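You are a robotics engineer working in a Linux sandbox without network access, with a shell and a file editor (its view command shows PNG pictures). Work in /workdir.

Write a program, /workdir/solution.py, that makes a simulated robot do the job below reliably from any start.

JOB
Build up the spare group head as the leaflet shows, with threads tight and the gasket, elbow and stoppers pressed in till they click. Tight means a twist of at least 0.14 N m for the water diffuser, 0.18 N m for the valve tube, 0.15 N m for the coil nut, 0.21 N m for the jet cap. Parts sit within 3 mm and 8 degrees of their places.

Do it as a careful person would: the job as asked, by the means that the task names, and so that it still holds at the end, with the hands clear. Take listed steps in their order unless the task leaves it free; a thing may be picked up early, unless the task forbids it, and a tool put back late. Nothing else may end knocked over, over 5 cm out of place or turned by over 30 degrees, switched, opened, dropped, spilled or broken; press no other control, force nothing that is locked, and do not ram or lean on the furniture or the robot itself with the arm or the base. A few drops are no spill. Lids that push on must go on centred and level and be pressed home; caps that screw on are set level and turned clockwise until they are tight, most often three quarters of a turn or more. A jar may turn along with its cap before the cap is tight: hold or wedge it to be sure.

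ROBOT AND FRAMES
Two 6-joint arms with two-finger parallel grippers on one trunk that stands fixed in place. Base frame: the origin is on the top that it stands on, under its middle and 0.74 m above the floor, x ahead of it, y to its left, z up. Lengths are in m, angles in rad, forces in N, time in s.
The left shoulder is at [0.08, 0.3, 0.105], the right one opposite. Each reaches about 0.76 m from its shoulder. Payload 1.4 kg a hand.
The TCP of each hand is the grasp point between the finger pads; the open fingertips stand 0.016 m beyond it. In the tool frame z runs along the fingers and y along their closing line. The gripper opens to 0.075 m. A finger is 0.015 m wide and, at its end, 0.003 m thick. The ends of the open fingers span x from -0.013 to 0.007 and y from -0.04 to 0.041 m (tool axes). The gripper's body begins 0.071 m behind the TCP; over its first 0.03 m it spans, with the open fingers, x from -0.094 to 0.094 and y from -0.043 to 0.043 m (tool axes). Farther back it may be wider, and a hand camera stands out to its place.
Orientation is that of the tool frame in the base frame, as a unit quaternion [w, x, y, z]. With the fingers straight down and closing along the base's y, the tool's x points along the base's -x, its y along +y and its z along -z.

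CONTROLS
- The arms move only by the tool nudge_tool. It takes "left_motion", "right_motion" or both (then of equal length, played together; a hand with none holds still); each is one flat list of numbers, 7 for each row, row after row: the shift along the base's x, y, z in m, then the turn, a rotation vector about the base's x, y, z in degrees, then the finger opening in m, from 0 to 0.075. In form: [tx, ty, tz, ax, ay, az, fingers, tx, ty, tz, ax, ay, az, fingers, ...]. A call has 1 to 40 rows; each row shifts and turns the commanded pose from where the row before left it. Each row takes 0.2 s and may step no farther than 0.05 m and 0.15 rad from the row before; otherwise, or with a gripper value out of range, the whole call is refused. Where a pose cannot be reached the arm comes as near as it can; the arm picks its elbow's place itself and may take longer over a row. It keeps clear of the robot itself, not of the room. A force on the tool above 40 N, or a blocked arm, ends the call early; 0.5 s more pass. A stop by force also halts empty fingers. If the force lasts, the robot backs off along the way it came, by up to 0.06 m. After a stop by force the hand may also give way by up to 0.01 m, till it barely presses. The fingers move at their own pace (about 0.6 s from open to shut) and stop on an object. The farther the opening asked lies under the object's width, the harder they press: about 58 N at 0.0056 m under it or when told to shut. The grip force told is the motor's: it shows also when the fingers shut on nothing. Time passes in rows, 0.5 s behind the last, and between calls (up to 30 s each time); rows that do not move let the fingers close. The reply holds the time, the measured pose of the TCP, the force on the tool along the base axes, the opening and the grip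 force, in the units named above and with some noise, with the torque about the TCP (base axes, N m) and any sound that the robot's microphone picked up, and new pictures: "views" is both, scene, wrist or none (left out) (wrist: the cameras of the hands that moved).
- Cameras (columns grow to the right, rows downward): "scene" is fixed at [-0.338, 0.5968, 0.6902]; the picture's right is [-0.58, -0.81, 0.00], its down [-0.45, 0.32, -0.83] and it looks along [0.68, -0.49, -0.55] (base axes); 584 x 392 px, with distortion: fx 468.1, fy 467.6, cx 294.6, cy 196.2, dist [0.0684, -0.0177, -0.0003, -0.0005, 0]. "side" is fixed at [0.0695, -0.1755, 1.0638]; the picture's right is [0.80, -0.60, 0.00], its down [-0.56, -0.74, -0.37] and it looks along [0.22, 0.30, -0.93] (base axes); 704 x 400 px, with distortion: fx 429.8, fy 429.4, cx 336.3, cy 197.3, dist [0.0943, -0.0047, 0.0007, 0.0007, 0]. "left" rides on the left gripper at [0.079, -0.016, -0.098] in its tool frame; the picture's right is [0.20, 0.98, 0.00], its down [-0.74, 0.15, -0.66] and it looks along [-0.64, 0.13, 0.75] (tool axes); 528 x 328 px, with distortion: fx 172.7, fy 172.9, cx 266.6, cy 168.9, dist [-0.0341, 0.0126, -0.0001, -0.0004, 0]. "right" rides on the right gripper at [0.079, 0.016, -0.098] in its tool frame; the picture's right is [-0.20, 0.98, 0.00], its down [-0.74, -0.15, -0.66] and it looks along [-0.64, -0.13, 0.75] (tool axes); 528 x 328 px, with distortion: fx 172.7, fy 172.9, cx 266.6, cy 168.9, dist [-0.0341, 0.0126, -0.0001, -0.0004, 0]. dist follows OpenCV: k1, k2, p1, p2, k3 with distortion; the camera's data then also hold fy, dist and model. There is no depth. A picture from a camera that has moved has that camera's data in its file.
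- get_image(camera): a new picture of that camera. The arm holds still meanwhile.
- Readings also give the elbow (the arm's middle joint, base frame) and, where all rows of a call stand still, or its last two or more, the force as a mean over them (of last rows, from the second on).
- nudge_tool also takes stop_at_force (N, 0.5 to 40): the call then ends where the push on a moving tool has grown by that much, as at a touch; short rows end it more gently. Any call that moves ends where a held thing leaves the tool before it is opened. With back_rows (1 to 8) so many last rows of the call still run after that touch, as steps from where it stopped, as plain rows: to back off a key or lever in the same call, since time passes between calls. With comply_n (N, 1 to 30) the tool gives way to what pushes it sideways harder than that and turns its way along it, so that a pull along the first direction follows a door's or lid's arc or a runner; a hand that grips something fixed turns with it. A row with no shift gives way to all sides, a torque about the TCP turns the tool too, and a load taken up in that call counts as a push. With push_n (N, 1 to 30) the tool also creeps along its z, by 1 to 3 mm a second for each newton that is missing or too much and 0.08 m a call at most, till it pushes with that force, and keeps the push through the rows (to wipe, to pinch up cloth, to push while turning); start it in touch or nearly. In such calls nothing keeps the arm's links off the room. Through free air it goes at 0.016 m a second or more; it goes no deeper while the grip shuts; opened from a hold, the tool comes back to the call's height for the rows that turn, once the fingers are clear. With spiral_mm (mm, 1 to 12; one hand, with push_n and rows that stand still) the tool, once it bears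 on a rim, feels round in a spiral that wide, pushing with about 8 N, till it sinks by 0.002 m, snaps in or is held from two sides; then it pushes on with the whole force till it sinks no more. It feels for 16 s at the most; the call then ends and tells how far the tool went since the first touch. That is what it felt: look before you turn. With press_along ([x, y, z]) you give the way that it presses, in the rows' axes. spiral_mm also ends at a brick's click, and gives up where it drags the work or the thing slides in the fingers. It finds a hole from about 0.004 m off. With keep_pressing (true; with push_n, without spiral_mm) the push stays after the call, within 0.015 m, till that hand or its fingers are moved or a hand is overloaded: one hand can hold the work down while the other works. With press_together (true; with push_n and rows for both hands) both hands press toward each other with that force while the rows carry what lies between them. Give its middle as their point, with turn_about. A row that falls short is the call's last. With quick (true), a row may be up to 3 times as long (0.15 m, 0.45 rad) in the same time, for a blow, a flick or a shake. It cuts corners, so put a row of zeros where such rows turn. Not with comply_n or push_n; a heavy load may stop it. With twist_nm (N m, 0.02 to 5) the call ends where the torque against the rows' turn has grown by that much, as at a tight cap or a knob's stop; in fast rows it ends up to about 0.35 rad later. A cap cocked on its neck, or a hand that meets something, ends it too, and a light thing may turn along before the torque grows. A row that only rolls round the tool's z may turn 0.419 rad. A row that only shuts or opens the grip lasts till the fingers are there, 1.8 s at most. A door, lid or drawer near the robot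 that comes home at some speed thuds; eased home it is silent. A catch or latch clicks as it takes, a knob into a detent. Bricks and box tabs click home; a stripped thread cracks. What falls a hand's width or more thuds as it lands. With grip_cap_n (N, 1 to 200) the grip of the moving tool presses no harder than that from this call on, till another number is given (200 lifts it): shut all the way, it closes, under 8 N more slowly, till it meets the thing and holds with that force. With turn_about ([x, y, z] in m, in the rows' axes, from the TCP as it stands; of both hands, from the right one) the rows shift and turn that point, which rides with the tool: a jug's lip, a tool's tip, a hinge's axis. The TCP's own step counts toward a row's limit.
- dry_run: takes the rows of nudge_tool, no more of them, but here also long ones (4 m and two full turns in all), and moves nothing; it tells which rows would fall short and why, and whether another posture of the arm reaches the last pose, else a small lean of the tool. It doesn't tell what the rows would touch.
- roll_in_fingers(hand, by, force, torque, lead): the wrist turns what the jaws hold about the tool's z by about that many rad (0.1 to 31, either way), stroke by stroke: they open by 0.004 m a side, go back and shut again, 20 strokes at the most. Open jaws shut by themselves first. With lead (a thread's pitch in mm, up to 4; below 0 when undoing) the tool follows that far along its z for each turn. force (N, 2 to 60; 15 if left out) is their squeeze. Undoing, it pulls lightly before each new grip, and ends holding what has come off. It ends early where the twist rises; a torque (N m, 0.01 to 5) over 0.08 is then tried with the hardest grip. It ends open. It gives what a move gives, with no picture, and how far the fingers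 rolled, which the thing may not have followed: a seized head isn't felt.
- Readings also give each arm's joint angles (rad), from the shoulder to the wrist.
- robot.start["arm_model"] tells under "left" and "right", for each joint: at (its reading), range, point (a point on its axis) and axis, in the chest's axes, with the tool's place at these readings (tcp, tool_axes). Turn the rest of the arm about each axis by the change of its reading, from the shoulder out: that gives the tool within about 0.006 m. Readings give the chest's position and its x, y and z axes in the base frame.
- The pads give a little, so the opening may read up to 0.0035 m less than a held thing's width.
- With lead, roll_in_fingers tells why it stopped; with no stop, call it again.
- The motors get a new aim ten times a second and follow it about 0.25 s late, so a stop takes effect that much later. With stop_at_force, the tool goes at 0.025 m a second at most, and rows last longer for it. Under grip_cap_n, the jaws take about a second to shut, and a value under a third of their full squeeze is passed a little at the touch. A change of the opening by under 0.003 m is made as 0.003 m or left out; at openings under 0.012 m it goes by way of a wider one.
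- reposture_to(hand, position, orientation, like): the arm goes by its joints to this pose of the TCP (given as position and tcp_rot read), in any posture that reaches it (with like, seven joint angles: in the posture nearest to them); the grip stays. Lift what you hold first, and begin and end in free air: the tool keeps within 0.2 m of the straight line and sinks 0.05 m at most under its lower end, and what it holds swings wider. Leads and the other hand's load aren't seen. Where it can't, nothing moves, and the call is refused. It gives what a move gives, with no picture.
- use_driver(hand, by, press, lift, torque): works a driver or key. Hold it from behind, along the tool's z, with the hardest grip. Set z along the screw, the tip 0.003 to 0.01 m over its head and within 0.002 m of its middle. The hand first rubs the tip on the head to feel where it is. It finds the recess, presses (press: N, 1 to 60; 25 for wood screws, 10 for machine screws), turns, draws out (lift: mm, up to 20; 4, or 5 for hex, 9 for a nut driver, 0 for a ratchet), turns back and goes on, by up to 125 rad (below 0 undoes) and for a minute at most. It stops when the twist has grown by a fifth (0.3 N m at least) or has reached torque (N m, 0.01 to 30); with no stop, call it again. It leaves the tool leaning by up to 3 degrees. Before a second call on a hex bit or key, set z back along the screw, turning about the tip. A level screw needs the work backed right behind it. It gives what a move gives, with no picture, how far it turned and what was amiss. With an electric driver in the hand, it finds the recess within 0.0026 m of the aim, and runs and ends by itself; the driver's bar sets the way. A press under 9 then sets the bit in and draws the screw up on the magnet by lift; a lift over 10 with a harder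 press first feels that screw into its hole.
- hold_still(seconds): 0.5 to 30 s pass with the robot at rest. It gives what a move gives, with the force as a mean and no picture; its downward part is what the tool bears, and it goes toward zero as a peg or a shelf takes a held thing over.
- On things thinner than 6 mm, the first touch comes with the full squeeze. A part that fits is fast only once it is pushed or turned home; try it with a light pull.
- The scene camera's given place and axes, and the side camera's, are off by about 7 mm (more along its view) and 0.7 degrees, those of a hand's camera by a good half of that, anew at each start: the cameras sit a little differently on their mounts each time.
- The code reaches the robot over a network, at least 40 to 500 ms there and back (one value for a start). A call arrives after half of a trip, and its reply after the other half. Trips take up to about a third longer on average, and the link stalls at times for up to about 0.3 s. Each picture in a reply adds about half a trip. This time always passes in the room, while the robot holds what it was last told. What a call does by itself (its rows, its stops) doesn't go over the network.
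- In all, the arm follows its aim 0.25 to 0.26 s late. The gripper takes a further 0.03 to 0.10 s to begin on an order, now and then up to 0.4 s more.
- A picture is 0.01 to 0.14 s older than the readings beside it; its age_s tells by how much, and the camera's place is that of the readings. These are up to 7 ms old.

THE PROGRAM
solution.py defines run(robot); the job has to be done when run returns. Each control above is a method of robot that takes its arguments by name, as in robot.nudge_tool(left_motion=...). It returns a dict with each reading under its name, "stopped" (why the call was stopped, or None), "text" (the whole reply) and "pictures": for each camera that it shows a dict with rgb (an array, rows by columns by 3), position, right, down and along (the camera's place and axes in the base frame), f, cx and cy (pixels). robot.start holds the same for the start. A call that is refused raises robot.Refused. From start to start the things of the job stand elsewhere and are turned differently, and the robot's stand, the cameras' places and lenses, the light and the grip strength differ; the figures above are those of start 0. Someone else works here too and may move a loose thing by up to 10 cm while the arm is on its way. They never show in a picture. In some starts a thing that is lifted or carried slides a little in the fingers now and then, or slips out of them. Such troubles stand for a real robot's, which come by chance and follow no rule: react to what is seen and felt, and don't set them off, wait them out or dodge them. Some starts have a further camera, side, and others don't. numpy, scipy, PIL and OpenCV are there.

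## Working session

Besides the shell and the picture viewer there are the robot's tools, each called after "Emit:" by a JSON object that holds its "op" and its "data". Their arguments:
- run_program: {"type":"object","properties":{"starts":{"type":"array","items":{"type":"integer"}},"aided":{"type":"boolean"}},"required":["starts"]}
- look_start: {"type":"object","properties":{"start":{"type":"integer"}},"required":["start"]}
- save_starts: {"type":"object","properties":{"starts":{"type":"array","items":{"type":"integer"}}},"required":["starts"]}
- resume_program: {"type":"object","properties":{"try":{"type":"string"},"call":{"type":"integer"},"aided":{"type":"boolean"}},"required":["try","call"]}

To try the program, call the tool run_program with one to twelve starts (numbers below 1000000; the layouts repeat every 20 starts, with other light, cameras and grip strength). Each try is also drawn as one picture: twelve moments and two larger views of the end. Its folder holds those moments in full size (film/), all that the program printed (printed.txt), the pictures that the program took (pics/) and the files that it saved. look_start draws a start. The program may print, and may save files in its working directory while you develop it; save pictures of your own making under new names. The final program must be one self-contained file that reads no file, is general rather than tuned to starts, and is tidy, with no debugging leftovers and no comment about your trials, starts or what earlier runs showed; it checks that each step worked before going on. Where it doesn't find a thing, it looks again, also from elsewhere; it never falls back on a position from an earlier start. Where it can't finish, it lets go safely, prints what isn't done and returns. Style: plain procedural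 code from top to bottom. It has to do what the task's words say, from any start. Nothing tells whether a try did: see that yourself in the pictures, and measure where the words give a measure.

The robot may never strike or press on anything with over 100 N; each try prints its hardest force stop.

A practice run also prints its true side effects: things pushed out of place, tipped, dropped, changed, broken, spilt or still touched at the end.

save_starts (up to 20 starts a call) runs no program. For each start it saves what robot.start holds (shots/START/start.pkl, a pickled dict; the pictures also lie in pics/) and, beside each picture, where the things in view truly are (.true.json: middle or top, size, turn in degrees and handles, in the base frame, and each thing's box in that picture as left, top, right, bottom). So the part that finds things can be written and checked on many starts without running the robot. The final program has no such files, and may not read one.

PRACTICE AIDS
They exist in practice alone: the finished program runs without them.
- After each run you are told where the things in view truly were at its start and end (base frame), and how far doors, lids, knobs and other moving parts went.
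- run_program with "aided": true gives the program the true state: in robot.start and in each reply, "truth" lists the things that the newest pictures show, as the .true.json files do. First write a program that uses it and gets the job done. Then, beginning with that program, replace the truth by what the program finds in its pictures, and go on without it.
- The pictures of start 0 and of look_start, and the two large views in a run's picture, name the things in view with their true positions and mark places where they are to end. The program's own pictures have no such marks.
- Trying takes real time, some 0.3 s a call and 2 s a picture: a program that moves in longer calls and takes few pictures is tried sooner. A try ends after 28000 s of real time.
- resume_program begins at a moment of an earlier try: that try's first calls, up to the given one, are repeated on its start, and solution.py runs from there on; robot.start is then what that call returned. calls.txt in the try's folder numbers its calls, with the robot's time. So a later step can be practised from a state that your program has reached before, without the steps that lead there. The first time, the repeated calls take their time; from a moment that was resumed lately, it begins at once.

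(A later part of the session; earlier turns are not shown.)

```bash
cd /workdir; cat dev/src/g_handling.py; cat dev/build.py dev/s.sh dev/lg.py solution.py
```

```text
# ---------------------------------------------------------------- planning a carry

def lies(part):
    return tilt_of(part.pose) > 45


def grips(part, lean, lift):
    """The tool's poses, in the part's frame, in which it may hold the part."""
    how, headings = part.how, np.arange(0, 360, 10)
    if lies(part):
        headings = bearing(part.pose[2, :2]) + np.array([0, 180])
    elif how.turn == 180:
        headings = np.add.outer([90, 270], span(30, 15)).ravel()
    elif how.turn:
        headings = np.arange(0, 360, how.turn) + 90
    return np.array([posture([0, 0, how.hold], heading, lean) @ at(0, aside, how.depth - TIP - lift)
                     for heading in headings for aside in {how.aside, -how.aside}])


def pick_costs(hand, part, pose):
    """For each lean of the tool, the grips with which the hand can take the part at this pose, and their costs."""
    choices = []
    for lean in (45, 50, 55, 60, 65, 70, -45, -50, -55, -60) if lies(part) else (0, 5, 10, 15, 20, 25, 30, 35, 40, -10, -20):
        for lift in (0, 1.5, 3):
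            holds = grips(part, lean, lift)
            cost = strain(hand, pose @ holds, min(75, part.how.width + 9), 30) + abs(lean) / 4 + 2 * lift
            usable = np.flatnonzero(np.isfinite(cost)) if part.how.keyed else np.argsort(cost)[:1]
            choices += [(cost[index], holds[index]) for index in usable if np.isfinite(cost[index])]
            if np.isfinite(cost.min()):
                break
    return sorted(choices, key=lambda choice: choice[0])


def plan_carry(hand, part, pose, targets, rise):
    """The least awkward way for the hand to take the part from the pose to one of the targets, coming down on it
    from this height."""
    best = SimpleNamespace(cost=np.inf)
    for pick, hold in pick_costs(hand, part, pose):
        if pick < best.cost:
            cost = pick + strain(hand, at(z=4) @ targets @ hold, part.how.width + 5, rise)
            if cost.min() < best.cost:
                best = SimpleNamespace(cost=cost.min(), hand=hand, hold=hold, target=targets[cost.argmin()])
    return best


def seats(part):
    """The poses in which the fingers may leave the part on the head."""
    how = part.how
    return np.array([body_pose("head") @ how.seat @ at(z=how.drop, yaw=yaw) for yaw in range(0, 1 if how.keyed else 360, 10)])


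def approach_of(how):
    """From how high above the place where it is let go a part is brought down on the head."""
    return how.entry - how.seat[2, 3] - how.drop + 3


def plan_fitting(part, pose):
    plans = []
    for hand in job.hands:
        map_room(hand, part)
        plans.append(plan_carry(hand, part, pose, seats(part), approach_of(part.how) + 8))
    return min(plans, key=lambda plan: plan.cost)


def resting_places(part):
    """Poses on the bare table, well clear of everything, in which the part may be put down as it rests now."""
    map_room(job.hands[0], part)
    places = grid(np.arange(150, 420, 20), np.arange(-300, 301, 20), [0])
    room = cv2.distanceTransform(((job.heights[0] == 0) & job.bare).astype("u1"), cv2.DIST_L2, 3) * CELL
    places = places[nearest(room, cells(places)) > girth_of(part.name) + 18]
    places = places[np.argsort(norm(places - moved(body_pose("head"), part.how.seat[:3, 3]), axis=1))]
    middle = middle_of(part)
    level = at(-middle[0], -middle[1], -support(middle)) @ part.pose
    return [[at(*place, yaw) @ level for yaw in range(0, 360, 30)] for place in places[::3]]


def plan_relay(part):
    """A carry to a place on the table from which the part can then be fitted."""
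    for poses in resting_places(part)[:25]:
        usable = [pose for pose in poses[:12 if lies(part) or part.how.keyed else 1]
                  if plan_fitting(part, pose).cost < np.inf]
        for hand in job.hands if usable else []:
            map_room(hand, part)
            plan = plan_carry(hand, part, part.pose, np.array(usable if lies(part) or part.how.keyed else poses), 30)
            if plan.cost < np.inf:
                return plan
    raise Trouble("neither arm can bring the %s to the head" % part.name)


# ---------------------------------------------------------------- picking up and putting down

def sight_part(view, part, sigma):
    """Fits a resting part in a close picture, at the height at which that picture shows the tray or the head."""
    body = max(BODIES, key=lambda body: in_sight(view, body))
    view.blockers = loose(part)
    shift = observe(view, body) if in_sight(view, body) > 0.1 else None
    guess = part.pose
    if shift is not None:
        guess = at(*moved(shift, guess[:3, 3]) - guess[:3, 3]) @ guess
    return guess, polish([view], part.name, guess, sigma)


def upright(pose, like):
    """The pose's place with the tilt of the other one, turned as little as will match the pose."""
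    return at(*pose[:3, 3], np.degrees(untwist(pose @ inv(like))[5])) @ frame(like[:3, :3], 0)


def pick_up(hand, part, hold):
    """Takes the part. Returns False without touching it if it lies otherwise than the grip was planned for."""
    how = part.how
    travel(hand, raised(part.pose @ hold, 32), min(75, how.width + 12))
    settle(hand, raised(part.pose @ hold, 32), 2)
    view = look(hand)
    guess, found = sight_part(view, part, 4)
    DEBUG(view, part, found, "pick")  #dev
    if found.match < 0.15:
        last, part.pose = middle_of(part), None
        raise Trouble("the %s is not where it was" % part.name)
    turn = abs(wrap(np.degrees(untwist(found.pose @ inv(guess))[5])))
    part.pose = upright(found.pose, guess)
    if turn > 15:
        return False
    goal = part.pose @ hold
    settle(hand, raised(goal, 12), 0.7)
    correct(hand, goal, 5)
    settle(hand, goal, 0.7)
    play(hand, [], 0, rest=6, grip_cap_n=how.squeeze)
    note("  gripped", job.robot.n, opening(hand), job.reply[hand.name + "_grasp_force"])  #dev
    if not how.width - 5 < opening(hand) < how.width * 1.16 + 2:
        raise Trouble("the fingers missed the %s" % part.name)
    view = look(hand)
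    guess = view.tool @ at(0, (inv(hold) - inv(view.tool) @ part.pose)[1, 3], 0) @ inv(view.tool) @ part.pose
    held = carry_twist(inv(guess) @ frame(view.tool[:3, :3], guess[:3, 3]))
    found = fit([view], SHAPES[part.name], guess, held @ spread(0.8, 0.2, 0.3, 0.2, 0.5, 4 * bool(how.turn) + 0.01) @ held.T)
    DEBUG(view, part, found, "low")  #dev
    hand.held, part.grip, part.pose = part, inv(view.tool) @ found.pose, None
    move(hand, raised(where(hand), 32), pace=10)
    see_load(hand, look(hand))
    return True


def see_load(hand, view):
    """Checks that the part is still in the fingers, and follows it if it has slid in them."""
    part = hand.held
    shape, pose = SHAPES[part.name], view.tool @ part.grip
    if opening(hand) < part.how.width - 5:
        raise Trouble("the %s has slipped out" % part.name)
    tries = [at(z=-slide) @ pose for slide in np.arange(-4, 12, 0.5)]
    total, count = scores([view], shape, pose, tries)
    merits = total / (count + 10)
    DEBUG(view, part, SimpleNamespace(pose=pose, match=merits[8], count=count[8]), "held %.1f:%.2f" % (merits.argmax() / 2 - 4, merits.max()))  #dev
    if abs(merits.argmax() - 8) > 3 and merits.max() > max(0.25, merits[8] + 0.12):
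        part.grip = inv(view.tool) @ tries[merits.argmax()]


def lag(hand):
    return read_pose(hand)[:3, 3] - hand.aim[:3, 3]


def lower(hand, goal, stage=4):
    """Goes down to the goal by stages, until the tool is there or is held up."""
    free, start = lag(hand), hand.aim[:2, 3] - as_read(hand, goal)[:2, 3]
    for _ in range(40):
        gap = where(hand)[2, 3] - goal[2, 3]
        if gap < 0.7 or lag(hand)[2] - free[2] > 6:
            break
        aim = corrected(hand, raised(goal, max(gap - stage, 0)))
        level = as_read(hand, raised(goal, max(gap - stage, 0)))[:2, 3]
        aim[:2, 3] = level + start + np.clip(aim[:2, 3] - level - start, -3.5, 3.5)
        play(hand, steps(hand, hand.aim, aim, 2.5))
        note("  low", job.robot.n, (where(hand)[:3, 3] - goal[:3, 3]).round(1), "lag %.1f" % (lag(hand) - free)[2], force(hand), true_local(hand.held.name))  #dev
    return max(0, lag(hand)[2] - free[2])


def release(hand, strained=0):
    """Takes the strain off, opens the fingers and goes up."""
    part = hand.held
    if strained > 3:
        play(hand, steps(hand, hand.aim, raised(hand.aim, strained - 2), 3))
    part.pose, hand.held = where(hand) @ part.grip, None
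    play(hand, [], min(75, opening(hand) + 8), rest=3)
    note("  open", job.robot.n, true_local(part.name))  #dev


def put_down(hand, pose):
    part = hand.held
    travel(hand, raised(pose, 32) @ inv(part.grip))
    see_load(hand, look(hand))
    correct(hand, raised(pose, 8) @ inv(part.grip))
    settle(hand, raised(pose, 8) @ inv(part.grip))
    release(hand, lower(hand, raised(pose, -3) @ inv(part.grip), 2.5))
    part.pose = at(*part.pose[:2, 3] - pose[:2, 3]) @ pose
    move(hand, raised(where(hand), 35), pace=10)


# ---------------------------------------------------------------- fitting

def line_up(hand, seat):
    """Brings the held part over its seat, which is given in the head's frame. Returns the tool's goal on the seat."""
    part, rise = hand.held, approach_of(hand.held.how)
    travel(hand, raised(body_pose("head") @ seat, rise + 14) @ inv(part.grip))
    for height in (rise + 14, rise):
        settle(hand, raised(body_pose("head") @ seat, height) @ inv(part.grip), 1, 2)
        view = look(hand)
        see_load(hand, view)
        view.blockers = [(SHAPES[part.name], view.tool @ part.grip)] + loose()
        goal = sight_head(view) @ seat @ inv(part.grip)
    settle(hand, raised(goal, rise), 0.4)
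    note("  over", job.robot.n, true_local(part.name))  #dev
    return goal


def insert(hand, seat):
    """Lowers the held part on its seat, feeling for the way in wherever it is held up, and lets it go."""
    how = hand.held.how
    goal = line_up(hand, seat)
    beyond = 0 if how.press else 3
    for _ in range(4):
        strained = lower(hand, raised(goal, -beyond), 4 if approach_of(how) < 30 else 6)
        if where(hand)[2, 3] - goal[2, 3] < how.slack:
            return release(hand, strained)
        before = where(hand)[2, 3]
        play(hand, [], rest=2, push_n=20 if how.name == "valve seal" else 9, spiral_mm=3, press_along=[0, 0, -1])
        note("  felt", job.robot.n, (where(hand)[:3, 3] - goal[:3, 3]).round(1), force(hand), true_local(how.name))  #dev
        if before - where(hand)[2, 3] < 1.5:
            break
        goal[:2, 3] = where(hand)[:2, 3]
        if where(hand)[2, 3] - goal[2, 3] < how.slack:
            return release(hand, 8)
    raise Trouble("the %s does not go on" % how.name)


def inspect(hand, part):
    """Looks from above at a part that was left on the head. Returns how far above its final place it sits."""
    view = look(hand, raised(where(hand), 30), pace=10)
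    shape, seat = SHAPES[part.name], part.how.seat
    yaw = yaw_of(inv(body_pose("head")) @ part.pose)
    view.blockers = [(shape, body_pose("head") @ seat)] + loose(part)
    seat = sight_head(view) @ seat @ at(yaw=yaw)
    view.blockers = [(built(), seat @ inv(part.how.seat @ at(yaw=yaw)))]
    rises, shifts = np.arange(-1, part.how.entry - seat[2, 3] + 3), grid([-1, 0, 1], [-1, 0, 1])
    merits = []
    for rise in rises:
        total, count = scores([view], shape, raised(seat, rise), [at(*shift, rise) @ seat for shift in shifts])
        merits.append((total / (count + 10) - 0.03 * norm(shifts, axis=1)).max())
    best = np.argmax(merits)
    DEBUG(view, part, SimpleNamespace(pose=raised(seat, rises[best]), match=merits[best], count=0), "insp %d" % rises[best])  #dev
    note("  inspect", np.round(merits[:14], 2), true_local(part.name))  #dev
    return rises[best]


def sweep(hand, part, width):
    """How far the hand can turn a part on the head clockwise in one stroke, and the pose to begin in."""
    best, how = (0, None), part.how
    map_room(hand, part)
    for lean in (0, 10, 20):
        poses = np.array([at(*part.pose[:3, 3]) @ posture([0, 0, how.hold], -heading, lean) @ at(z=how.depth - TIP)
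                          for heading in range(0, 360, 5)])
        roll = np.degrees(solve_arm(hand, poses)[:, 5])
        free = np.isfinite(strain(hand, at(z=3) @ poses, width, 0)) & (np.abs(roll) < 110)
        for first in np.flatnonzero(free):
            stroke = 5 * (np.roll(free, -first).argmin() - 1)
            best = max(best, (stroke - 3 * lean, poses[first], stroke), key=lambda choice: choice[0])
        if best[0] >= 60:
            break
    return best


def turning(hand, place, angles):
    """The commanded poses that turn the tool clockwise about an upright axis."""
    pivot = moved(read_pose(hand) @ inv(where(hand)), place) - lag(hand)
    axis = (read_pose(hand) @ inv(where(hand)))[:3, 2]
    return [at(*pivot) @ frame(rotation(-np.radians(angle) * axis), 0) @ at(*-pivot) @ hand.aim for angle in angles]


def tighten(hand, place, torque):
    """Turns on in small steps as long as the part resists. Tells whether it reached the torque."""
    felt = [0]
    for count in range(14):
        felt.append(play(hand, turning(hand, place, [2.5]), rest=1)[hand.name + "_wrist_torque"][2])
        if min(felt[-2:]) > torque or count > 3 and max(felt[-2:]) < 0.2:
            break
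    note("  tighten", np.round(felt, 2), true_local(job.current.name))  #dev
    return min(felt[-2:]) > torque


def screw(part):
    """Turns a part that sits on its thread clockwise, stroke by stroke, until it is tight. Returns the hand."""
    how, width, turned = part.how, part.how.width + 12, 0
    seat = body_pose("head") @ how.seat
    part.pose = raised(seat, THREAD)
    hand = max(job.hands, key=lambda hand: sweep(hand, part, width)[0] - norm(where(hand)[:3, 3] - seat[:3, 3]) / 10)
    if sweep(hand, part, width)[0] < 20:
        raise Trouble("no room to turn the %s" % part.name)
    above = raised(sweep(hand, part, width)[1], 25)
    view = new_view(hand, travel(hand, above, width, rest=2, views="wrist"))
    view.blockers = [(SHAPES[part.name], part.pose)] + loose(part)
    seat = sight_head(view) @ how.seat
    settle(hand, raised(sweep(hand, part, width)[1], 12), 1)
    while turned < 1700:
        part.pose = raised(seat, THREAD * max(0, 1 - turned / 1080))
        _, start, stroke = sweep(hand, part, width)
        move(hand, start, width=width, pace=40, roll=22)
        settle(hand, start, 1)
        play(hand, [], 0, rest=5, grip_cap_n=200)
        if not how.width - 4 < opening(hand) < how.width * 1.16 + 2:
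            raise Trouble("the fingers missed the %s" % part.name)
        first, fast = yaw_of(where(hand)), np.clip(880 - turned, 0, stroke) // 20 * 20
        angles = np.r_[np.arange(20, fast + 1, 20), np.arange(fast + 8, stroke + 1, 8)]
        reply = play(hand, [raised(pose, -1.5) for pose in turning(hand, part.pose[:3, 3], angles)], twist_nm=0.2)
        note("  stroke", job.robot.n, hand.name, round(turned), stroke, (where(hand)[:3, 3] - start[:3, 3]).round(1), opening(hand), job.reply[hand.name + "_wrist_torque"], true_local(part.name))  #dev
        tight = reply["stopped"] and tighten(hand, part.pose[:3, 3], how.torque + 0.22)
        turned += max(20, (first - yaw_of(where(hand)) + 60) % 360 - 60)
        play(hand, [], width, rest=2)
        if tight:
            note("  tight after", round(turned))  #dev
            return hand
    raise Trouble("the %s did not come tight" % part.name)


def press(part):
    """Pushes a part that lies on its seat home with the fingertips. Returns the hand."""
    how, choices = part.how, []
    top = body_pose("head") @ how.seat @ at(z=height_of(part.name))
    for hand in job.hands:
        map_room(hand, part)
        for lean in (0, 10, 20):
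            poses = np.array([top @ posture([0, 0, 0], heading, lean) @ at(z=-TIP) for heading in range(0, 360, 10)])
            cost = strain(hand, at(z=12) @ poses, how.press, 20) + lean / 2 + norm(where(hand)[:3, 3] - top[:3, 3]) / 100
            choices.append((cost.min(), hand, poses[cost.argmin()]))
    cost, hand, goal = min(choices, key=lambda choice: choice[0])
    if cost == np.inf:
        raise Trouble("no room to press the %s" % part.name)
    view = new_view(hand, travel(hand, raised(goal, 30), max(how.press, 40), rest=2, views="wrist"))
    goal = inv(body_pose("head")) @ goal
    view.blockers = [(SHAPES[part.name], part.pose)] + loose(part)
    goal = sight_head(view) @ goal
    play(hand, [], how.press, rest=3)
    settle(hand, raised(goal, 14))
    clicks = job.clicks
    for _ in range(25):
        play(hand, [raised(hand.aim, -2.5), raised(hand.aim, -5)])
        note("  press", job.robot.n, (where(hand)[:3, 3] - goal[:3, 3]).round(1), force(hand), true_local(part.name))  #dev
        if job.clicks > clicks or force(hand)[2] > 33:
            break
    hand.aim = read_pose(hand)
    if job.clicks == clicks:
        raise Trouble("the %s did not click" % part.name)
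    return hand
import glob,os
d=os.path.dirname(os.path.abspath(__file__))
def source(): return ''.join(open(f).read() for f in sorted(glob.glob(d+'/src/*.py')))
if __name__=='__main__': open(d+'/sol.py','w').write(source())
#!/bin/bash
# short notes of runs: dev/s.sh 033 [starts]
r=$1; shift; cd /workdir/runs
for d in $(if [ $# = 0 ]; then ls -d ${r}_*; else for k in "$@"; do echo ${r}_start$k; done; fi); do echo "== $d"; grep -E "^(STEP|TROUBLE|FAILED|DONE|  tight after| plan|[A-Za-z.]*(Error|Trouble|Refused))|heard|left the tool" $d/notes.txt | cut -c1-${W:-150}; done
import sys; sys.path.insert(0,'/workdir/dev')
from tools import *
run=glob.glob('/workdir/runs/%03d_*'%int(sys.argv[1]))[0];h=sys.argv[2];a,b=int(sys.argv[3]),int(sys.argv[4]);name=sys.argv[5] if len(sys.argv)>5 else None
offline(pickle.load(open('/workdir/shots/0/start.pkl','rb')))
for n,nm,kw,r in load(run+'/log.pkl'):
    job.reply={**job.reply,**r}
    if truth('spare group head'): job.true_head=truth('spare group head')[0]
    if a<=n<=b:
        m=np.reshape(kw.get(h+'_motion',np.zeros(7)),(-1,7))
        print(n,'%.1f'%r['clock'],len(m),(1000*m[:,:3].sum(0)).round(1),'w%.0f'%(1000*m[-1,6]),'->',(1000*np.array(r[h+'_position'])).round(1),np.array(r[h+'_wrist_force']),'%.1f'%(1000*r[h+'_width']),true_local(name) if name else '',r['stopped'] or '')
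import sys; sys.path.insert(0,'/workdir/dev')
from tools import *
def run(robot):
    begin(robot);k=int(os.getcwd().split('start')[-1]);note('start',k)
    survey()
    steps_of([[0,1,2,14,15],[3,4,5,6],[7,8,9,10,11,12,13]][k%3])
```

```bash
cd /workdir; W=200 dev/s.sh 033; ls runs/033_start20
```

```text
== 033_start20
STEP valve seal 22 clock 61.7 10:09:02
 plan 22 left cost 0.0 lean 0 direct
DONE valve seal <7.6 1.0 z48-52 y1 t2>
STEP valve plunger 50 clock 129.8 10:10:16
 plan 50 left cost 0.0 lean 0 direct
DONE valve plunger <8.2 -0.3 z48-76 y113 t0>
STEP valve tube 83 clock 177.1 10:11:02
 plan 83 left cost 0.0 lean 0 direct
  tight after 1083
DONE valve tube <8.2 -0.3 z51-120 y16 t0>
STEP solenoid coil 161 clock 298.4 10:13:27
 plan 161 left cost 3.0 lean 10 direct
DONE solenoid coil <6.9 -5.1 z61-97 y1 t0>
STEP coil washer 204 clock 358.5 10:14:27
 plan 204 left cost 2.3 lean 5 direct
DONE coil washer <8.2 -0.3 z97-99 y131 t0>
STEP coil nut 242 clock 410.7 10:15:38
 plan 242 left cost 2.6 lean 10 direct
TROUBLE 327 the coil nut did not come tight <8.2 -0.3 z100-109 y77 t0>
  tight after 362
DONE coil nut <8.2 -0.3 z98-108 y74 t0>
STEP drain elbow 355 clock 651.4 10:22:15
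 plan 355 left cost 6.0 lean 15 direct
TROUBLE 414 the drain elbow did not click <8.0 6.0 z109-135 y0 t10>
  #415 nudge_tool: heard: snap | stopped in row 1 (left hand): the force on the tool passed its limit at 40 N (the readings are from after the stop); the commanded pose is now the measured one
FAILED rt.name)
tools.Trouble: the drain elbow did not click
tools.Trouble: stopped in row 1 (left hand): the force on the tool passed its limit at 40 N (the readings are from after the stop); the commanded pose is now the measured one
== 033_start21
STEP water diffuser 22 clock 61.8 10:09:03
 plan 22 left cost 0.1 lean 0 direct
  tight after 1110
DONE water diffuser <-72.0 0.3 z44-56 y-118 t0>
STEP shower cup 99 clock 219.8 10:11:48
 plan 99 left cost 0.0 lean 0 direct
DONE shower cup <-72.0 0.3 z40-60 y-140 t0>
STEP blue gasket 135 clock 270.8 10:12:41
 plan 135 left cost 0.0 lean 0 direct
  #174 nudge_tool: heard: snap
DONE blue gasket <-72.0 0.3 z41-50 y-150 t0>
STEP red stopper 175 clock 327.5 10:13:39
 plan 175 right cost 0.1 lean 0 direct
  #217 nudge_tool: heard: snap
DONE red stopper <109.3 32.1 z37-57 y-161 t0>
STEP red stopper 218 clock 389.6 10:14:43
 plan 218 right cost 0.0 lean 0 direct
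TROUBLE 248 the red stopper does not go on <109.3 32.1 z37-57 y-161 t0>
  #281 nudge_tool: heard: snap
DONE red stopper <109.3 32.1 z37-57 y-161 t0>
== 033_start22
STEP flow jet 22 clock 57.4 10:09:00
 plan 22 right cost 4.0 lean 15 direct
TROUBLE 54 the flow jet does not go on <68.9 -2.2 z48-70 y132 t1>
TROUBLE 72 the flow jet does not go on <68.7 -1.3 z48-70 y139 t0>
TROUBLE 92 the flow jet does not go on <68.9 -2.2 z48-70 y141 t1>
TROUBLE 109 the flow jet does not go on <67.7 -1.5 z47-71 y142 t5>
FAILED Traceback (most recent call last):
tools.Trouble: the flow jet is not fitted
== 033_start23
STEP valve seal 22 clock 56.6 10:08:52
 plan 22 left cost 0.0 lean 0 direct
DONE valve seal <7.3 0.1 z49-52 y49 t1>
STEP valve plunger 56 clock 156.4 10:10:54
 plan 56 left cost 0.0 lean 0 direct
TROUBLE 59 the valve plunger is not where it was <58.6 -438.0 z0-28 y-59 t0>
TROUBLE 62 neither arm can bring the valve plunger to the head <58.6 -438.0 z0-28 y-59 t0>
TROUBLE 64 neither arm can bring the valve plunger to the head <58.6 -438.0 z0-28 y-59 t0>
TROUBLE 66 neither arm can bring the valve plunger to the head <58.6 -438.0 z0-28 y-59 t0>
FAILED Traceback (most recent call last):
tools.Trouble: the valve plunger is not fitted
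== 033_start24
STEP water diffuser 22 clock 56.8 10:08:33
 plan 22 left cost 0.0 lean 0 direct
  tight after 1116
DONE water diffuser <-71.8 -0.2 z44-56 y-162 t0>
STEP shower cup 113 clock 221.1 10:11:23
 plan 113 left cost 0.0 lean 0 direct
DONE shower cup <-70.9 -0.5 z40-60 y159 t0>
STEP blue gasket 148 clock 263.4 10:12:05
 plan 148 left cost 0.0 lean 0 direct
  #188 nudge_tool: heard: snap
DONE blue gasket <-71.8 -0.2 z41-50 y-12 t0>
STEP red stopper 189 clock 314.0 10:12:55
 plan 189 right cost 5.1 lean 20 direct
TROUBLE 204 the right arm fell short <99.3 16.3 z48-69 y146 t2>
FAILED _arms.py", line 149, in play
tools.Trouble: the right arm fell short
tools.Trouble: the right arm fell short
== 033_start25
STEP flow jet 22 clock 60.0 10:08:45
 plan 22 right cost 0.1 lean 0 direct
DONE flow jet <62.8 -0.2 z40-62 y-109 t0>
STEP jet strainer 56 clock 126.3 10:09:45
 plan 56 right cost 0.2 lean 0 direct
DONE jet strainer <62.8 -0.2 z48-70 y27 t0>
STEP copper ring 91 clock 176.0 10:10:40
 plan 91 right cost 0.7 lean 0 direct
TROUBLE 103 the fingers missed the copper ring <18.9 -284.0 z18-20 y-104 t0>
 plan 105 right cost 0.7 lean 0 direct
TROUBLE 117 the fingers missed the copper ring <20.3 -286.4 z18-20 y-105 t0>
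 plan 119 right cost 0.7 lean 0 direct
DONE copper ring <63.8 -0.4 z48-50 y-110 t0>
STEP jet cap 151 clock 256.5 10:12:13
 plan 151 right cost 0.3 lean 0 direct
  tight after 1085
DONE jet cap <63.8 -0.4 z50-76 y154 t0>
== 033_start26
STEP valve seal 22 clock 59.2 10:09:00
 plan 22 left cost 0.2 lean 0 direct
DONE valve seal <7.0 -0.8 z48-51 y-179 t0>
STEP valve plunger 55 clock 133.1 10:10:25
 plan 55 left cost 0.0 lean 0 direct
DONE valve plunger <7.3 0.1 z48-76 y13 t0>
STEP valve tube 82 clock 169.7 10:11:05
 plan 82 left cost 0.2 lean 0 direct
  tight after 1110
DONE valve tube <7.3 0.1 z51-120 y-98 t0>
STEP solenoid coil 158 clock 306.8 10:14:05
 plan 158 left cost 8.7 lean 5 direct
TROUBLE 186 the solenoid coil does not go on <5.7 -5.7 z95-134 y-1 t3>
DONE solenoid coil <7.0 -5.0 z61-97 y-1 t0>
STEP coil washer 213 clock 397.2 10:16:04
 plan 213 right cost 3.1 lean 10 direct
DONE coil washer <7.0 -0.8 z97-99 y-16 t0>
STEP coil nut 252 clock 449.5 10:17:19
 plan 252 right cost 2.6 lean 10 direct
TROUBLE 283 the coil nut does not go on <7.3 0.1 z107-117 y-62 t0>
TROUBLE 299 the coil nut does not go on <7.3 0.1 z107-117 y-62 t0>
TROUBLE 317 the coil nut does not go on <7.3 0.1 z107-117 y-62 t0>
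TROUBLE 335 the coil nut does not go on <7.3 0.1 z107-117 y-62 t0>
FAILED Traceback (most recent call last):
tools.Trouble: the coil nut is not fitted
== 033_start27
STEP water diffuser 22 clock 55.7 10:09:06
 plan 22 left cost 0.0 lean 0 direct
  tight after 1126
DONE water diffuser <-71.7 -0.0 z44-56 y-7 t0>
STEP shower cup 102 clock 194.3 10:11:32
 plan 102 left cost 0.0 lean 0 direct
DONE shower cup <-72.6 -0.4 z40-60 y-40 t0>
STEP blue gasket 134 clock 232.1 10:12:10
 plan 134 left cost 0.0 lean 0 direct
  #173 nudge_tool: heard: snap
DONE blue gasket <-71.7 -0.0 z41-50 y-30 t0>
STEP red stopper 174 clock 278.3 10:12:56
 plan 174 right cost 0.0 lean 0 direct
  #221 nudge_tool: heard: snap
DONE red stopper <243.8 101.3 z6-26 y1 t0>
STEP red stopper 222 clock 333.6 10:13:52
 plan 222 right cost 0.0 lean 0 direct
  #266 nudge_tool: heard: snap
DONE red stopper <108.7 -31.0 z37-57 y38 t0>
== 033_start28
STEP flow jet 22 clock 65.5 10:09:16
 plan 22 left cost 5.4 lean 20 direct
DONE flow jet <64.1 -0.0 z40-62 y118 t0>
STEP jet strainer 54 clock 144.8 10:10:21
 plan 54 right cost 5.0 lean 20 direct
DONE jet strainer <29.8 39.5 z7-28 y16 t88>
STEP copper ring 91 clock 221.1 10:11:56
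 plan 91 right cost 4.5 lean 15 direct
DONE copper ring <64.1 -0.0 z48-50 y0 t0>
STEP jet cap 123 clock 268.9 10:12:59
 plan 123 left cost 3.9 lean 15 direct
TROUBLE 125 the left arm fell short <339.3 -116.9 z6-32 y-23 t0>
FAILED /c_arms.py", line 149, in play
tools.Trouble: the left arm fell short
tools.Trouble: the left arm fell short
calls.txt
dbg.png
film
film.png
ground.pkl
log.pkl
notes.txt
pics
printed.txt
snaps.pkl
solution.py
```

View /workdir/runs/033_start20/film.png

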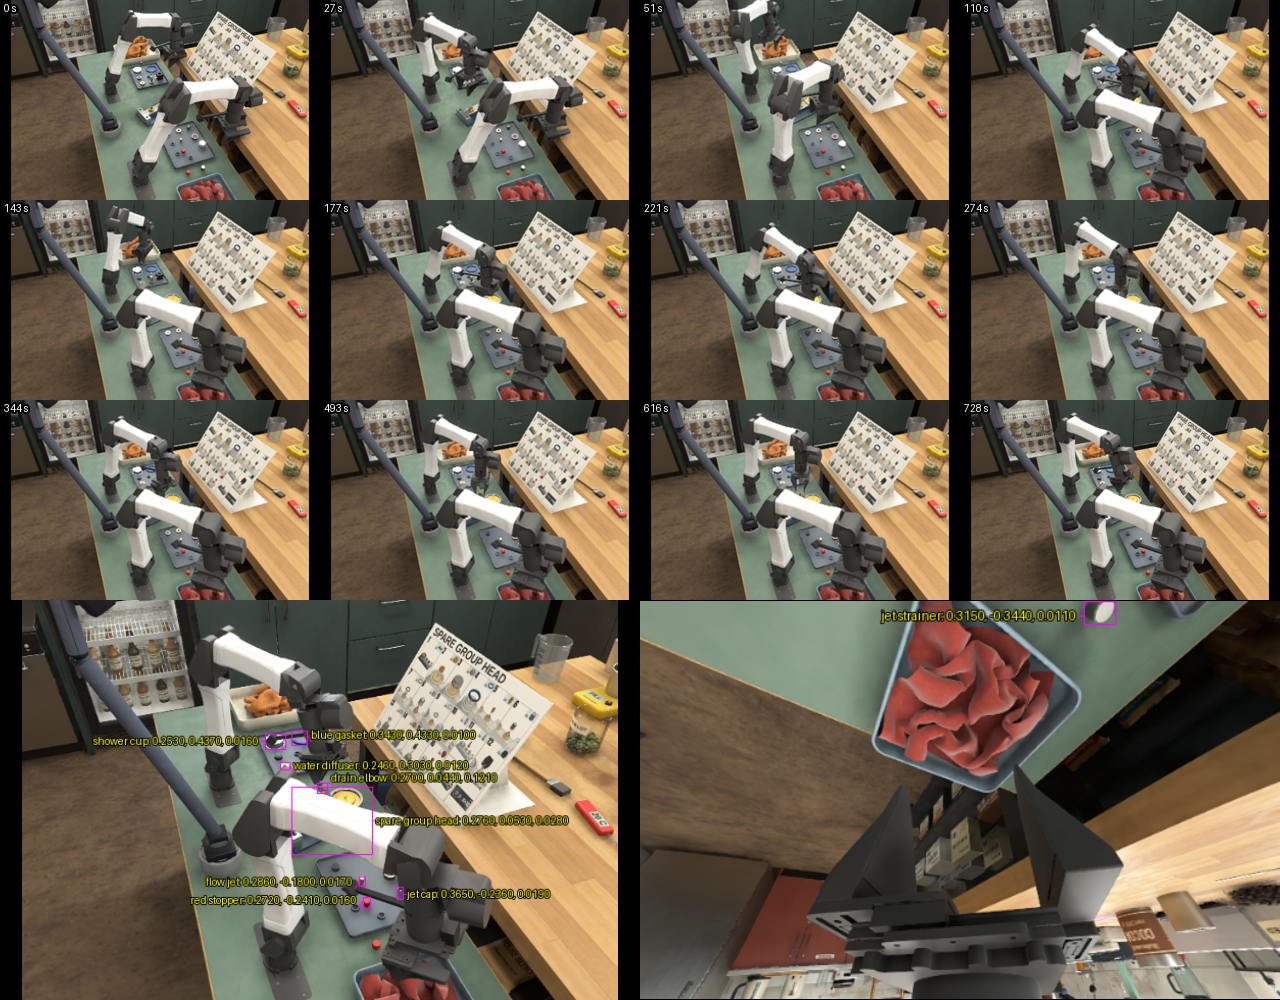

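```bash
cd /workdir; sed -n '/STEP coil nut/,$p' runs/033_start20/notes.txt | cut -c1-170 | grep -v "^   obs" | head -150
```

```text
STEP coil nut 242 clock 410.7 10:15:38
 plan 242 left cost 2.6 lean 10 direct
  pick m0.60 n97 err [-1.5 -0.9  0.9] yaw 90 tilt 0.1/0
  gripped 250 23.2 37.4
  low m0.56 n76 err [-1.  -2.1  0.4] yaw 90 tilt 0.2/0
  held -0.5:0.54 m0.49 n76 err [ 0.3 -1.3 -0.7] yaw 90 tilt 0.2/0
  held -0.5:0.45 m0.42 n76 err [ 5.3 -0.5 -0.3] yaw 90 tilt 0.1/0
  held -0.5:0.39 m0.35 n76 err [ 4.8 -0.8 -0.3] yaw 90 tilt 0.1/0
  over 263 <8.0 -1.2 z122-131 y80 t1>
  low 264 [ 0.3  0.  19.1] lag 0.9 [-0.6 -0.9  0.6] <8.0 -1.2 z119-129 y80 t1>
  low 265 [ 0.1  0.1 15. ] lag 0.7 [ 0.6 -0.9 -0.2] <8.0 -1.2 z114-124 y80 t1>
  low 266 [ 0.4  0.  12.1] lag 1.8 [0.8 0.5 0.5] <8.0 -1.2 z112-121 y80 t1>
  low 267 [-0.1 -1.1  7.9] lag 1.6 [ 0.7 -0.6  1.1] <8.2 -0.3 z107-117 y99 t0>
  low 268 [ 0.3 -0.7  7.7] lag 5.4 [-1.  -0.6  2.6] <8.2 -0.3 z107-117 y99 t0>
  low 269 [-0.  -0.8  7.5] lag 9.1 [ 0.8 -0.1  5.3] <8.2 -0.3 z107-117 y99 t0>
  #270 nudge_tool: the left tool went since the first touch: [0.0001, 0.0, -0.0017]
  felt 270 [ 0.6 -0.3  2.7] [-1.9 -0.4  6.8] <8.2 -0.3 z107-117 y88 t0>
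  low 271 [ 0.1 -0.1  5.4] lag 3.7 [-1.3  0.4  9.4] <8.2 -0.3 z107-117 y88 t0>
  low 272 [ 0.1 -0.2  5.2] lag 7.4 [-3.1 -0.3 11.4] <8.2 -0.3 z107-117 y88 t0>
  open 274 <8.2 -0.3 z107-117 y88 t0>
  stroke 282 left 0 230 [ 0.4 -0.6 -0.3] 23.599999999999998 [-0.05, 0.02, 0.04] <8.2 -0.3 z106-116 y-140 t0>
  stroke 287 left 227 230 [-0.8 -1.2 -0.1] 23.2 [0.18, 0.14, 0.06] <8.2 -0.3 z105-115 y-8 t0>
  stroke 293 left 455 230 [ 0.6 -0.2 -0.9] 23.2 [-0.08, 0.04, 0.03] <8.2 -0.3 z105-114 y123 t0>
  stroke 299 left 682 230 [-0.6 -0.7  1. ] 22.4 [-0.04, 0.01, 0.05] <8.2 -0.3 z104-113 y-108 t0>
  stroke 306 left 910 230 [ 0.8 -0.4  0.7] 22.0 [-0.1, 0.21, 0.01] <8.2 -0.3 z103-112 y29 t0>
  stroke 312 left 1133 230 [-0.7 -0.8  0. ] 22.0 [0.02, 0.08, 0.04] <8.2 -0.3 z102-111 y164 t0>
  stroke 320 left 1357 230 [-0.  -0.6  0.3] 22.0 [-0.12, 0.04, 0.09] <8.2 -0.3 z101-110 y-61 t0>
  stroke 326 left 1580 230 [-0.9 -1.4  0.6] 22.0 [-0.42, 0.0, 0.06] <8.2 -0.3 z100-109 y75 t0>
TROUBLE 327 the coil nut did not come tight <8.2 -0.3 z100-109 y77 t0>
  stroke 339 left 0 230 [ 0.2 -0.4  0.1] 22.0 [0.15, 0.11, 0.03] <8.2 -0.3 z99-108 y-156 t0>
  #345 nudge_tool: stopped in row 8 (left hand): the torque grew by the amount asked; the commanded pose is now the measured one
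  stroke 345 left 228 230 [-0.7 -0.1  0.2] 22.0 [0.0, 0.0, -0.03] <8.2 -0.3 z98-108 y88 t0>
  tighten [0.   0.06 0.14 0.16 0.23 0.29 0.36 0.41 0.46] <8.2 -0.3 z98-108 y74 t0>
  tight after 362
  insp 2 m0.42 n0 err [3.1 0.9 2.7] yaw -75 tilt 0.6/0
  inspect [0.42 0.39 0.42 0.42 0.41 0.4  0.36 0.29 0.24 0.22 0.19 0.2  0.22 0.21] <8.2 -0.3 z98-108 y74 t0>
DONE coil nut <8.2 -0.3 z98-108 y74 t0>
STEP drain elbow 355 clock 651.4 10:22:15
 plan 355 left cost 6.0 lean 15 direct
  pick m0.34 n78 err [-7.4 -1.4  0. ] yaw 2 tilt 0.0/0
  gripped 371 16.0 34.7
  low m0.12 n61 err [-7.5 -0.4 -0.9] yaw -3 tilt 1.4/0
  held -3.0:0.26 m0.05 n61 err [-6.5 -0.7 -1.2] yaw -3 tilt 1.2/0
  held 0.5:0.12 m0.11 n56 err [2.1 7.8 1.9] yaw -2 tilt 0.4/1
  held 0.5:0.16 m0.15 n55 err [1.9 7.6 2.2] yaw -2 tilt 0.1/1
  over 384 <7.0 6.3 z118-140 y2 t1>
  low 385 [ 0.9  0.2 13.4] lag 1.9 [-0.1 -0.4  0.3] <7.3 7.3 z117-138 y3 t1>
  low 386 [0.3 0.6 8. ] lag 0.4 [ 0.3 -0.3 -0.3] <7.0 6.3 z111-133 y3 t1>
  low 387 [-0.2 -0.3  7.3] lag 3.8 [-0.4 -0.2  3.1] <7.3 7.3 z111-132 y3 t1>
  low 388 [-0.2 -0.4  7.2] lag 7.7 [-1.   0.9  3.9] <7.3 7.3 z111-132 y2 t1>
  open 390 <8.2 7.0 z111-132 y1 t0>
  press 398 [-0.3  0.3  8.4] [ 0.7 -0.4  0.7] <8.2 7.0 z111-132 y1 t0>
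  press 399 [-0.5  0.5  2.9] [-0.4 -1.1  2.4] <8.2 7.0 z111-132 y1 t0>
  press 400 [-0.4  0.8  2.6] [ 1.5 -1.1  4. ] <8.2 7.0 z111-132 y1 t1>
  press 401 [-0.9  0.8  2.1] [0.7 0.4 4.1] <8.2 7.0 z111-133 y1 t2>
  press 402 [-1.1  1.   1.8] [0.8 0.4 7.4] <8.2 7.0 z111-133 y1 t2>
  press 403 [-2.2  3.1  0.6] [1.1 0.6 8.5] <8.0 6.0 z110-136 y0 t9>
  press 404 [-2.3  3.2  0.5] [-1.2  1.4 12.5] <8.0 6.0 z110-136 y0 t9>
  press 405 [-2.4  3.3  0.3] [-1.1  1.7 14.4] <8.0 6.0 z110-136 y0 t9>
  press 406 [-2.3  3.3 -0. ] [-1.2  1.7 17.4] <8.0 6.0 z110-136 y0 t9>
  press 407 [-2.5  3.3 -0.3] [-2.2  2.7 20.1] <8.0 6.0 z109-136 y1 t10>
  press 408 [-2.4  3.4 -0.5] [-2.6  3.6 21.8] <8.0 6.0 z109-136 y1 t10>
  press 409 [-2.9  3.4 -1.7] [-2.6  3.4 22.8] <8.0 6.0 z109-136 y1 t10>
  press 410 [-2.6  3.6 -4.3] [-3.7  3.2 26.4] <8.0 6.0 z109-136 y1 t10>
  press 411 [-3.2  4.4 -5.9] [-4.4  4.3 27.9] <8.0 6.0 z109-136 y1 t10>
  press 412 [-3.   4.7 -6.1] [-5.1  4.8 28.3] <8.0 6.0 z109-135 y0 t10>
  press 413 [-3.8  4.3 -6.2] [-4.9  5.3 32.7] <8.0 6.0 z109-135 y0 t10>
  press 414 [-3.7  4.5 -6.5] [-5.9  5.8 34.3] <8.0 6.0 z109-135 y0 t10>
TROUBLE 414 the drain elbow did not click <8.0 6.0 z109-135 y0 t10>
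  #415 nudge_tool: heard: snap | stopped in row 1 (left hand): the force on the tool passed its limit at 40 N (the readings are from after the stop); the commanded pose i
FAILED rt.name)
tools.Trouble: the drain elbow did not click

During handling of the above exception, another exception occurred:

Traceback (most recent call last):
  File "/workdir/dev/tools.py", line 139, in steps_of
    try: fit_part(p);note('DONE',p.name,true_local(p.name))
         ~~~~~~~~^^^
  File "/workdir/dev/src/h_job.py", line 68, in fit_part
    recover(part)
    ~~~~~~~^^^^^^
  File "/workdir/dev/src/h_job.py", line 44, in recover
    play(hand, [], min(75, max(opening(hand), part.how.width) + 8), rest=3)
    ~~~~^^^^^^^^^^^^^^^^^^^^^^^^^^^^^^^^^^^^^^^^^^^^^^^^^^^^^^^^^^^^^^^^^^^
  File "/workdir/dev/src/c_arms.py", line 149, in play
    raise Trouble(reply["stopped"] or "the %s arm fell short" % hand.name)
tools.Trouble: stopped in row 1 (left hand): the force on the tool passed its limit at 40 N (the readings are from after the stop); the commanded pose is now the measured
```

```bash
cd /workdir; grep -h -B2 "heard: snap" runs/033_start2[147]/notes.txt | cut -c1-120; grep -h -A1 "heard: snap" runs/033_start2[147]/notes.txt | grep press | cut -c1-100; echo; sed -n '/STEP flow jet/,$p' runs/033_start22/notes.txt | cut -c1-150 | head -60
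```

```text
  press 172 [-0.3  0.3  0.3] [ 1.1 -1.8  9.7] <-72.0 0.3 z42-51 y-150 t1>
  press 173 [-0.   0.5 -0.4] [ 0.8 -1.8 13.3] <-72.0 0.3 z42-51 y-150 t1>
  #174 nudge_tool: heard: snap
--
  press 215 [-0.3 -0.8 -2.1] [-0.2  0.4  9.3] <109.3 32.1 z38-58 y-161 t1>
  press 216 [-0.5 -0.7 -2.3] [-0.1  1.9  9.5] <109.3 32.1 z38-58 y-161 t2>
  #217 nudge_tool: heard: snap
--
  press 279 [-0.2  0.2 -2.1] [0.3 0.3 8.1] <109.3 32.1 z37-57 y-161 t0>
  press 280 [-0.  -0.3 -2.4] [-0.1  1.7 10.7] <109.3 32.1 z37-57 y-161 t0>
  #281 nudge_tool: heard: snap
--
  press 186 [-0.4  0.4  0.3] [ 0.4 -0.4  5.7] <-71.8 -0.2 z42-51 y-12 t0>
  press 187 [-0.2  0.7 -0.2] [ 1.2 -1.3  9.6] <-71.8 -0.2 z42-51 y-12 t1>
  #188 nudge_tool: heard: snap
--
  press 171 [ 0.4 -0.8 -0.6] [-0.1 -1.4  3.6] <-71.7 -0.0 z42-51 y-30 t0>
  press 172 [ 0.4 -0.9 -0.9] [0.4 0.  6.6] <-71.7 -0.0 z42-51 y-30 t0>
  #173 nudge_tool: heard: snap
--
  press 219 [ 0.4  0.4 -1.7] [ 0.7  0.5 14. ] <243.8 101.3 z6-26 y1 t0>
  press 220 [ 0.7  0.1 -2.2] [ 0.1  0.8 16.3] <243.8 101.3 z6-26 y1 t0>
  #221 nudge_tool: heard: snap
--
  press 264 [-0.5  0.4 -0.2] [0.  1.1 5.7] <109.1 -31.9 z38-58 y38 t1>
  press 265 [-0.5  0.6 -0.6] [ 1.3  0.4 10.9] <109.1 -31.9 z38-58 y38 t1>
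  #266 nudge_tool: heard: snap
  press 174 [-0.9 -0.2 -1.4] [ 1.1 -1.  15.4] <-72.0 0.3 z41-50 y-150 t0>
  press 217 [-0.  -0.6 -3.7] [-1.2  1.7 11.9] <109.3 32.1 z37-57 y-161 t1>
  press 281 [-0.1  0.2 -3.4] [ 0.7  1.5 14.2] <109.3 32.1 z37-57 y-161 t0>
  press 188 [ 0.6  0.8 -1.1] [ 0.8 -1.3 14.5] <-71.8 -0.2 z41-50 y-12 t0>
  press 173 [ 0.7 -0.5 -1.8] [ 1.2 -0.6  8.3] <-71.7 -0.0 z41-50 y-30 t0>
  press 221 [ 0.8  0.1 -3.3] [-0.7  1.  18.4] <243.8 101.3 z6-26 y1 t0>
  press 266 [-0.1  0.6 -1.7] [ 2.5  1.  14. ] <108.7 -31.0 z37-57 y38 t1>

STEP flow jet 22 clock 57.4 10:09:00
 plan 22 right cost 4.0 lean 15 direct
   obs right tray m0.70 n179 [-0.9  0.6  0.3  0.1  0.2  0.1] chi 1
  pick m0.39 n68 err [-1.2 -3.5 -0.1] yaw -123 tilt 0.1/0
  gripped 34 10.200000000000001 32.2
  low m0.25 n42 err [-1.  -2.5 -0.1] yaw -122 tilt 0.3/0
  held -2.0:0.35 m0.23 n42 err [-0.3 -2.9 -0.4] yaw -122 tilt 0.4/0
  held -2.5:0.15 m0.03 n42 err [ 2.5 -3.4  1.4] yaw -123 tilt 0.1/1
   obs head m0.46 n496 [-0.3 -0.6 -0.8 -0.1 -0.2  0. ] chi 1
  held -3.5:0.06 m0.04 n42 err [ 2.3 -3.5  2.2] yaw -123 tilt 0.7/1
   obs head m0.47 n507 [-0.2 -0.6  0.2 -0.2 -0.4 -0.1] chi 2
  over 46 <66.5 -0.8 z55-77 y132 t1>
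  low 47 [ 0.1  0.9 17.4] lag 1.9 [ 0.1 -0.2 -0.1] <67.7 -1.5 z52-75 y132 t1>
  low 48 [-0.   0.1 13.4] lag 1.8 [1.4 2.2 1.1] <66.5 -0.8 z48-71 y132 t1>
  low 49 [-1.4  1.1 12.3] lag 4.7 [-1.8 -2.2 -0.5] <66.5 -0.8 z48-70 y132 t1>
  low 50 [-1.5  1.3 12. ] lag 8.5 [-2.4 -3.2  0.8] <66.5 -0.8 z48-70 y132 t0>
  #51 nudge_tool: the right tool went since the first touch: [0.0003, 0.0002, -0.0004]
  felt 51 [0.2 0.  7.4] [-1.4 -0.5  8.9] <67.7 -1.5 z48-70 y133 t2>
  low 52 [ 0.9  1.4 10.7] lag 4.3 [-0.6  0.2 10.6] <68.7 -1.3 z48-70 y132 t1>
  low 53 [-0.4  2.3 10.2] lag 7.8 [-3.2 -2.4 10.5] <68.7 -1.3 z48-70 y132 t1>
  #54 nudge_tool: the right tool went since the first touch: [0.0003, -0.0003, 0.0]
  felt 54 [0.8 1.6 7.4] [-1.8 -1.5  8.6] <68.9 -2.2 z48-70 y132 t1>
TROUBLE 54 the flow jet does not go on <68.9 -2.2 z48-70 y132 t1>
  held -3.0:0.11 m0.04 n42 err [ 1.  -2.8  1.3] yaw -124 tilt 0.4/1
   obs head m0.47 n495 [ 0.7  0.7 -0.5 -0.2 -0.5  0. ] chi 3
  held 0.0:0.07 m0.07 n42 err [ 0.9 -2.8  1.7] yaw -124 tilt 0.1/1
   obs head m0.47 n525 [ 0.2  0.9  0.1 -0.1 -0.4  0. ] chi 3
  over 65 <66.5 -0.8 z54-76 y134 t1>
  low 66 [ 0.7 -0.1 15.3] lag 1.8 [-0.6 -1.1 -0.7] <67.2 0.4 z51-73 y134 t1>
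  low 67 [-0.5  0.3 12.7] lag 3.2 [-0.3  0.  -0.7] <66.2 0.1 z49-71 y134 t1>
  low 68 [-1.2  0.7 12.2] lag 6.7 [1.3 1.7 3.3] <67.2 0.4 z48-70 y134 t1>
  #69 nudge_tool: the right tool went since the first touch: [0.0004, 0.0003, -0.0006]
  felt 69 [ 0.6 -0.5  6.8] [-0.6 -0.2  7.7] <68.4 -0.3 z48-70 y136 t2>
  low 70 [1.2 1.3 9.8] lag 4.0 [-2.1 -1.7  8. ] <68.7 -1.3 z48-70 y135 t2>
  low 71 [0.9 2.3 9.7] lag 8.0 [ 0.1 -0.8 10.5] <68.7 -1.3 z48-70 y135 t2>
  #72 nudge_tool: the right tool went since the first touch: [0.0002, -0.0002, -0.0004]
  felt 72 [2.1 1.3 6.7] [-0.2  0.5  9.3] <68.7 -1.3 z48-70 y139 t0>
TROUBLE 72 the flow jet does not go on <68.7 -1.3 z48-70 y139 t0>
  held -4.0:0.10 m-0.05 n42 err [ 2.9 -3.5  0.1] yaw -131 tilt 0.5/3
   obs head m0.46 n487 [-0.1 -0.6 -0.9 -0.1 -0.1 -0.1] chi 1
  held -4.0:0.09 m0.06 n42 err [ 0.5 -3.   0.7] yaw -130 tilt 0.3/3
   obs head m0.48 n530 [-0.1  0.8  0.3  0.2  0.   0.1] chi 1
  over 84 <67.4 -0.6 z56-78 y140 t2>
  low 85 [-0.1 -0.4 14.6] lag -1.3 [1.  1.1 0.8] <66.5 -0.8 z50-73 y140 t2>
  low 86 [ 0.6  0.6 12. ] lag 0.1 [ 0.5  0.8 -0.4] <67.7 -1.5 z48-71 y140 t2>
  low 87 [-0.1  0.8 11.5] lag 3.6 [1.  1.3 3. ] <67.7 -1.5 z48-70 y140 t3>
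  low 88 [ 0.5  0.2 11.3] lag 7.3 [0.3 1.4 3. ] <67.7 -1.5 z48-70 y140 t3>
  #89 nudge_tool: the right tool went since the first touch: [0.0001, 0.0, -0.0003]
  felt 89 [ 1.8 -0.7  6.8] [-0.7 -0.9  8.9] <67.7 -1.5 z48-71 y141 t4>
  low 90 [0.5 1.3 9.4] lag 3.7 [-1.8 -2.1  8.4] <68.7 -1.3 z48-70 y142 t2>
  low 91 [0.3 1.6 9.4] lag 7.7 [-0.3 -0.7 11.5] <68.7 -1.3 z48-70 y142 t1>
  #92 nudge_tool: the right tool went since the first touch: [0.0001, -0.0002, 0.0]
  felt 92 [1.1 0.6 6.8] [0.1 1.3 9.9] <68.9 -2.2 z48-70 y141 t1>
TROUBLE 92 the flow jet does not go on <68.9 -2.2 z48-70 y141 t1>
  held -4.0:0.10 m-0.04 n42 err [ 1.6 -3.1  1.1] yaw -132 tilt 0.2/3
   obs head m0.48 n495 [ 0.5  0.5 -0.3 -0.1 -0.5 -0. ] chi 2
  held 8.0:0.08 m0.01 n42 err [ 1.2 -2.6  0.5] yaw -132 tilt 0.3/2
   obs head m0.48 n529 [ 0.1  0.4  0.2  0.  -0.  -0. ] chi 0
  over 103 <66.5 -0.8 z59-82 y142 t3>
  low 104 [-0.5 -0.7 17.8] lag -0.9 [2.8 3.1 0.8] <65.5 -1.1 z54-76 y142 t2>
```

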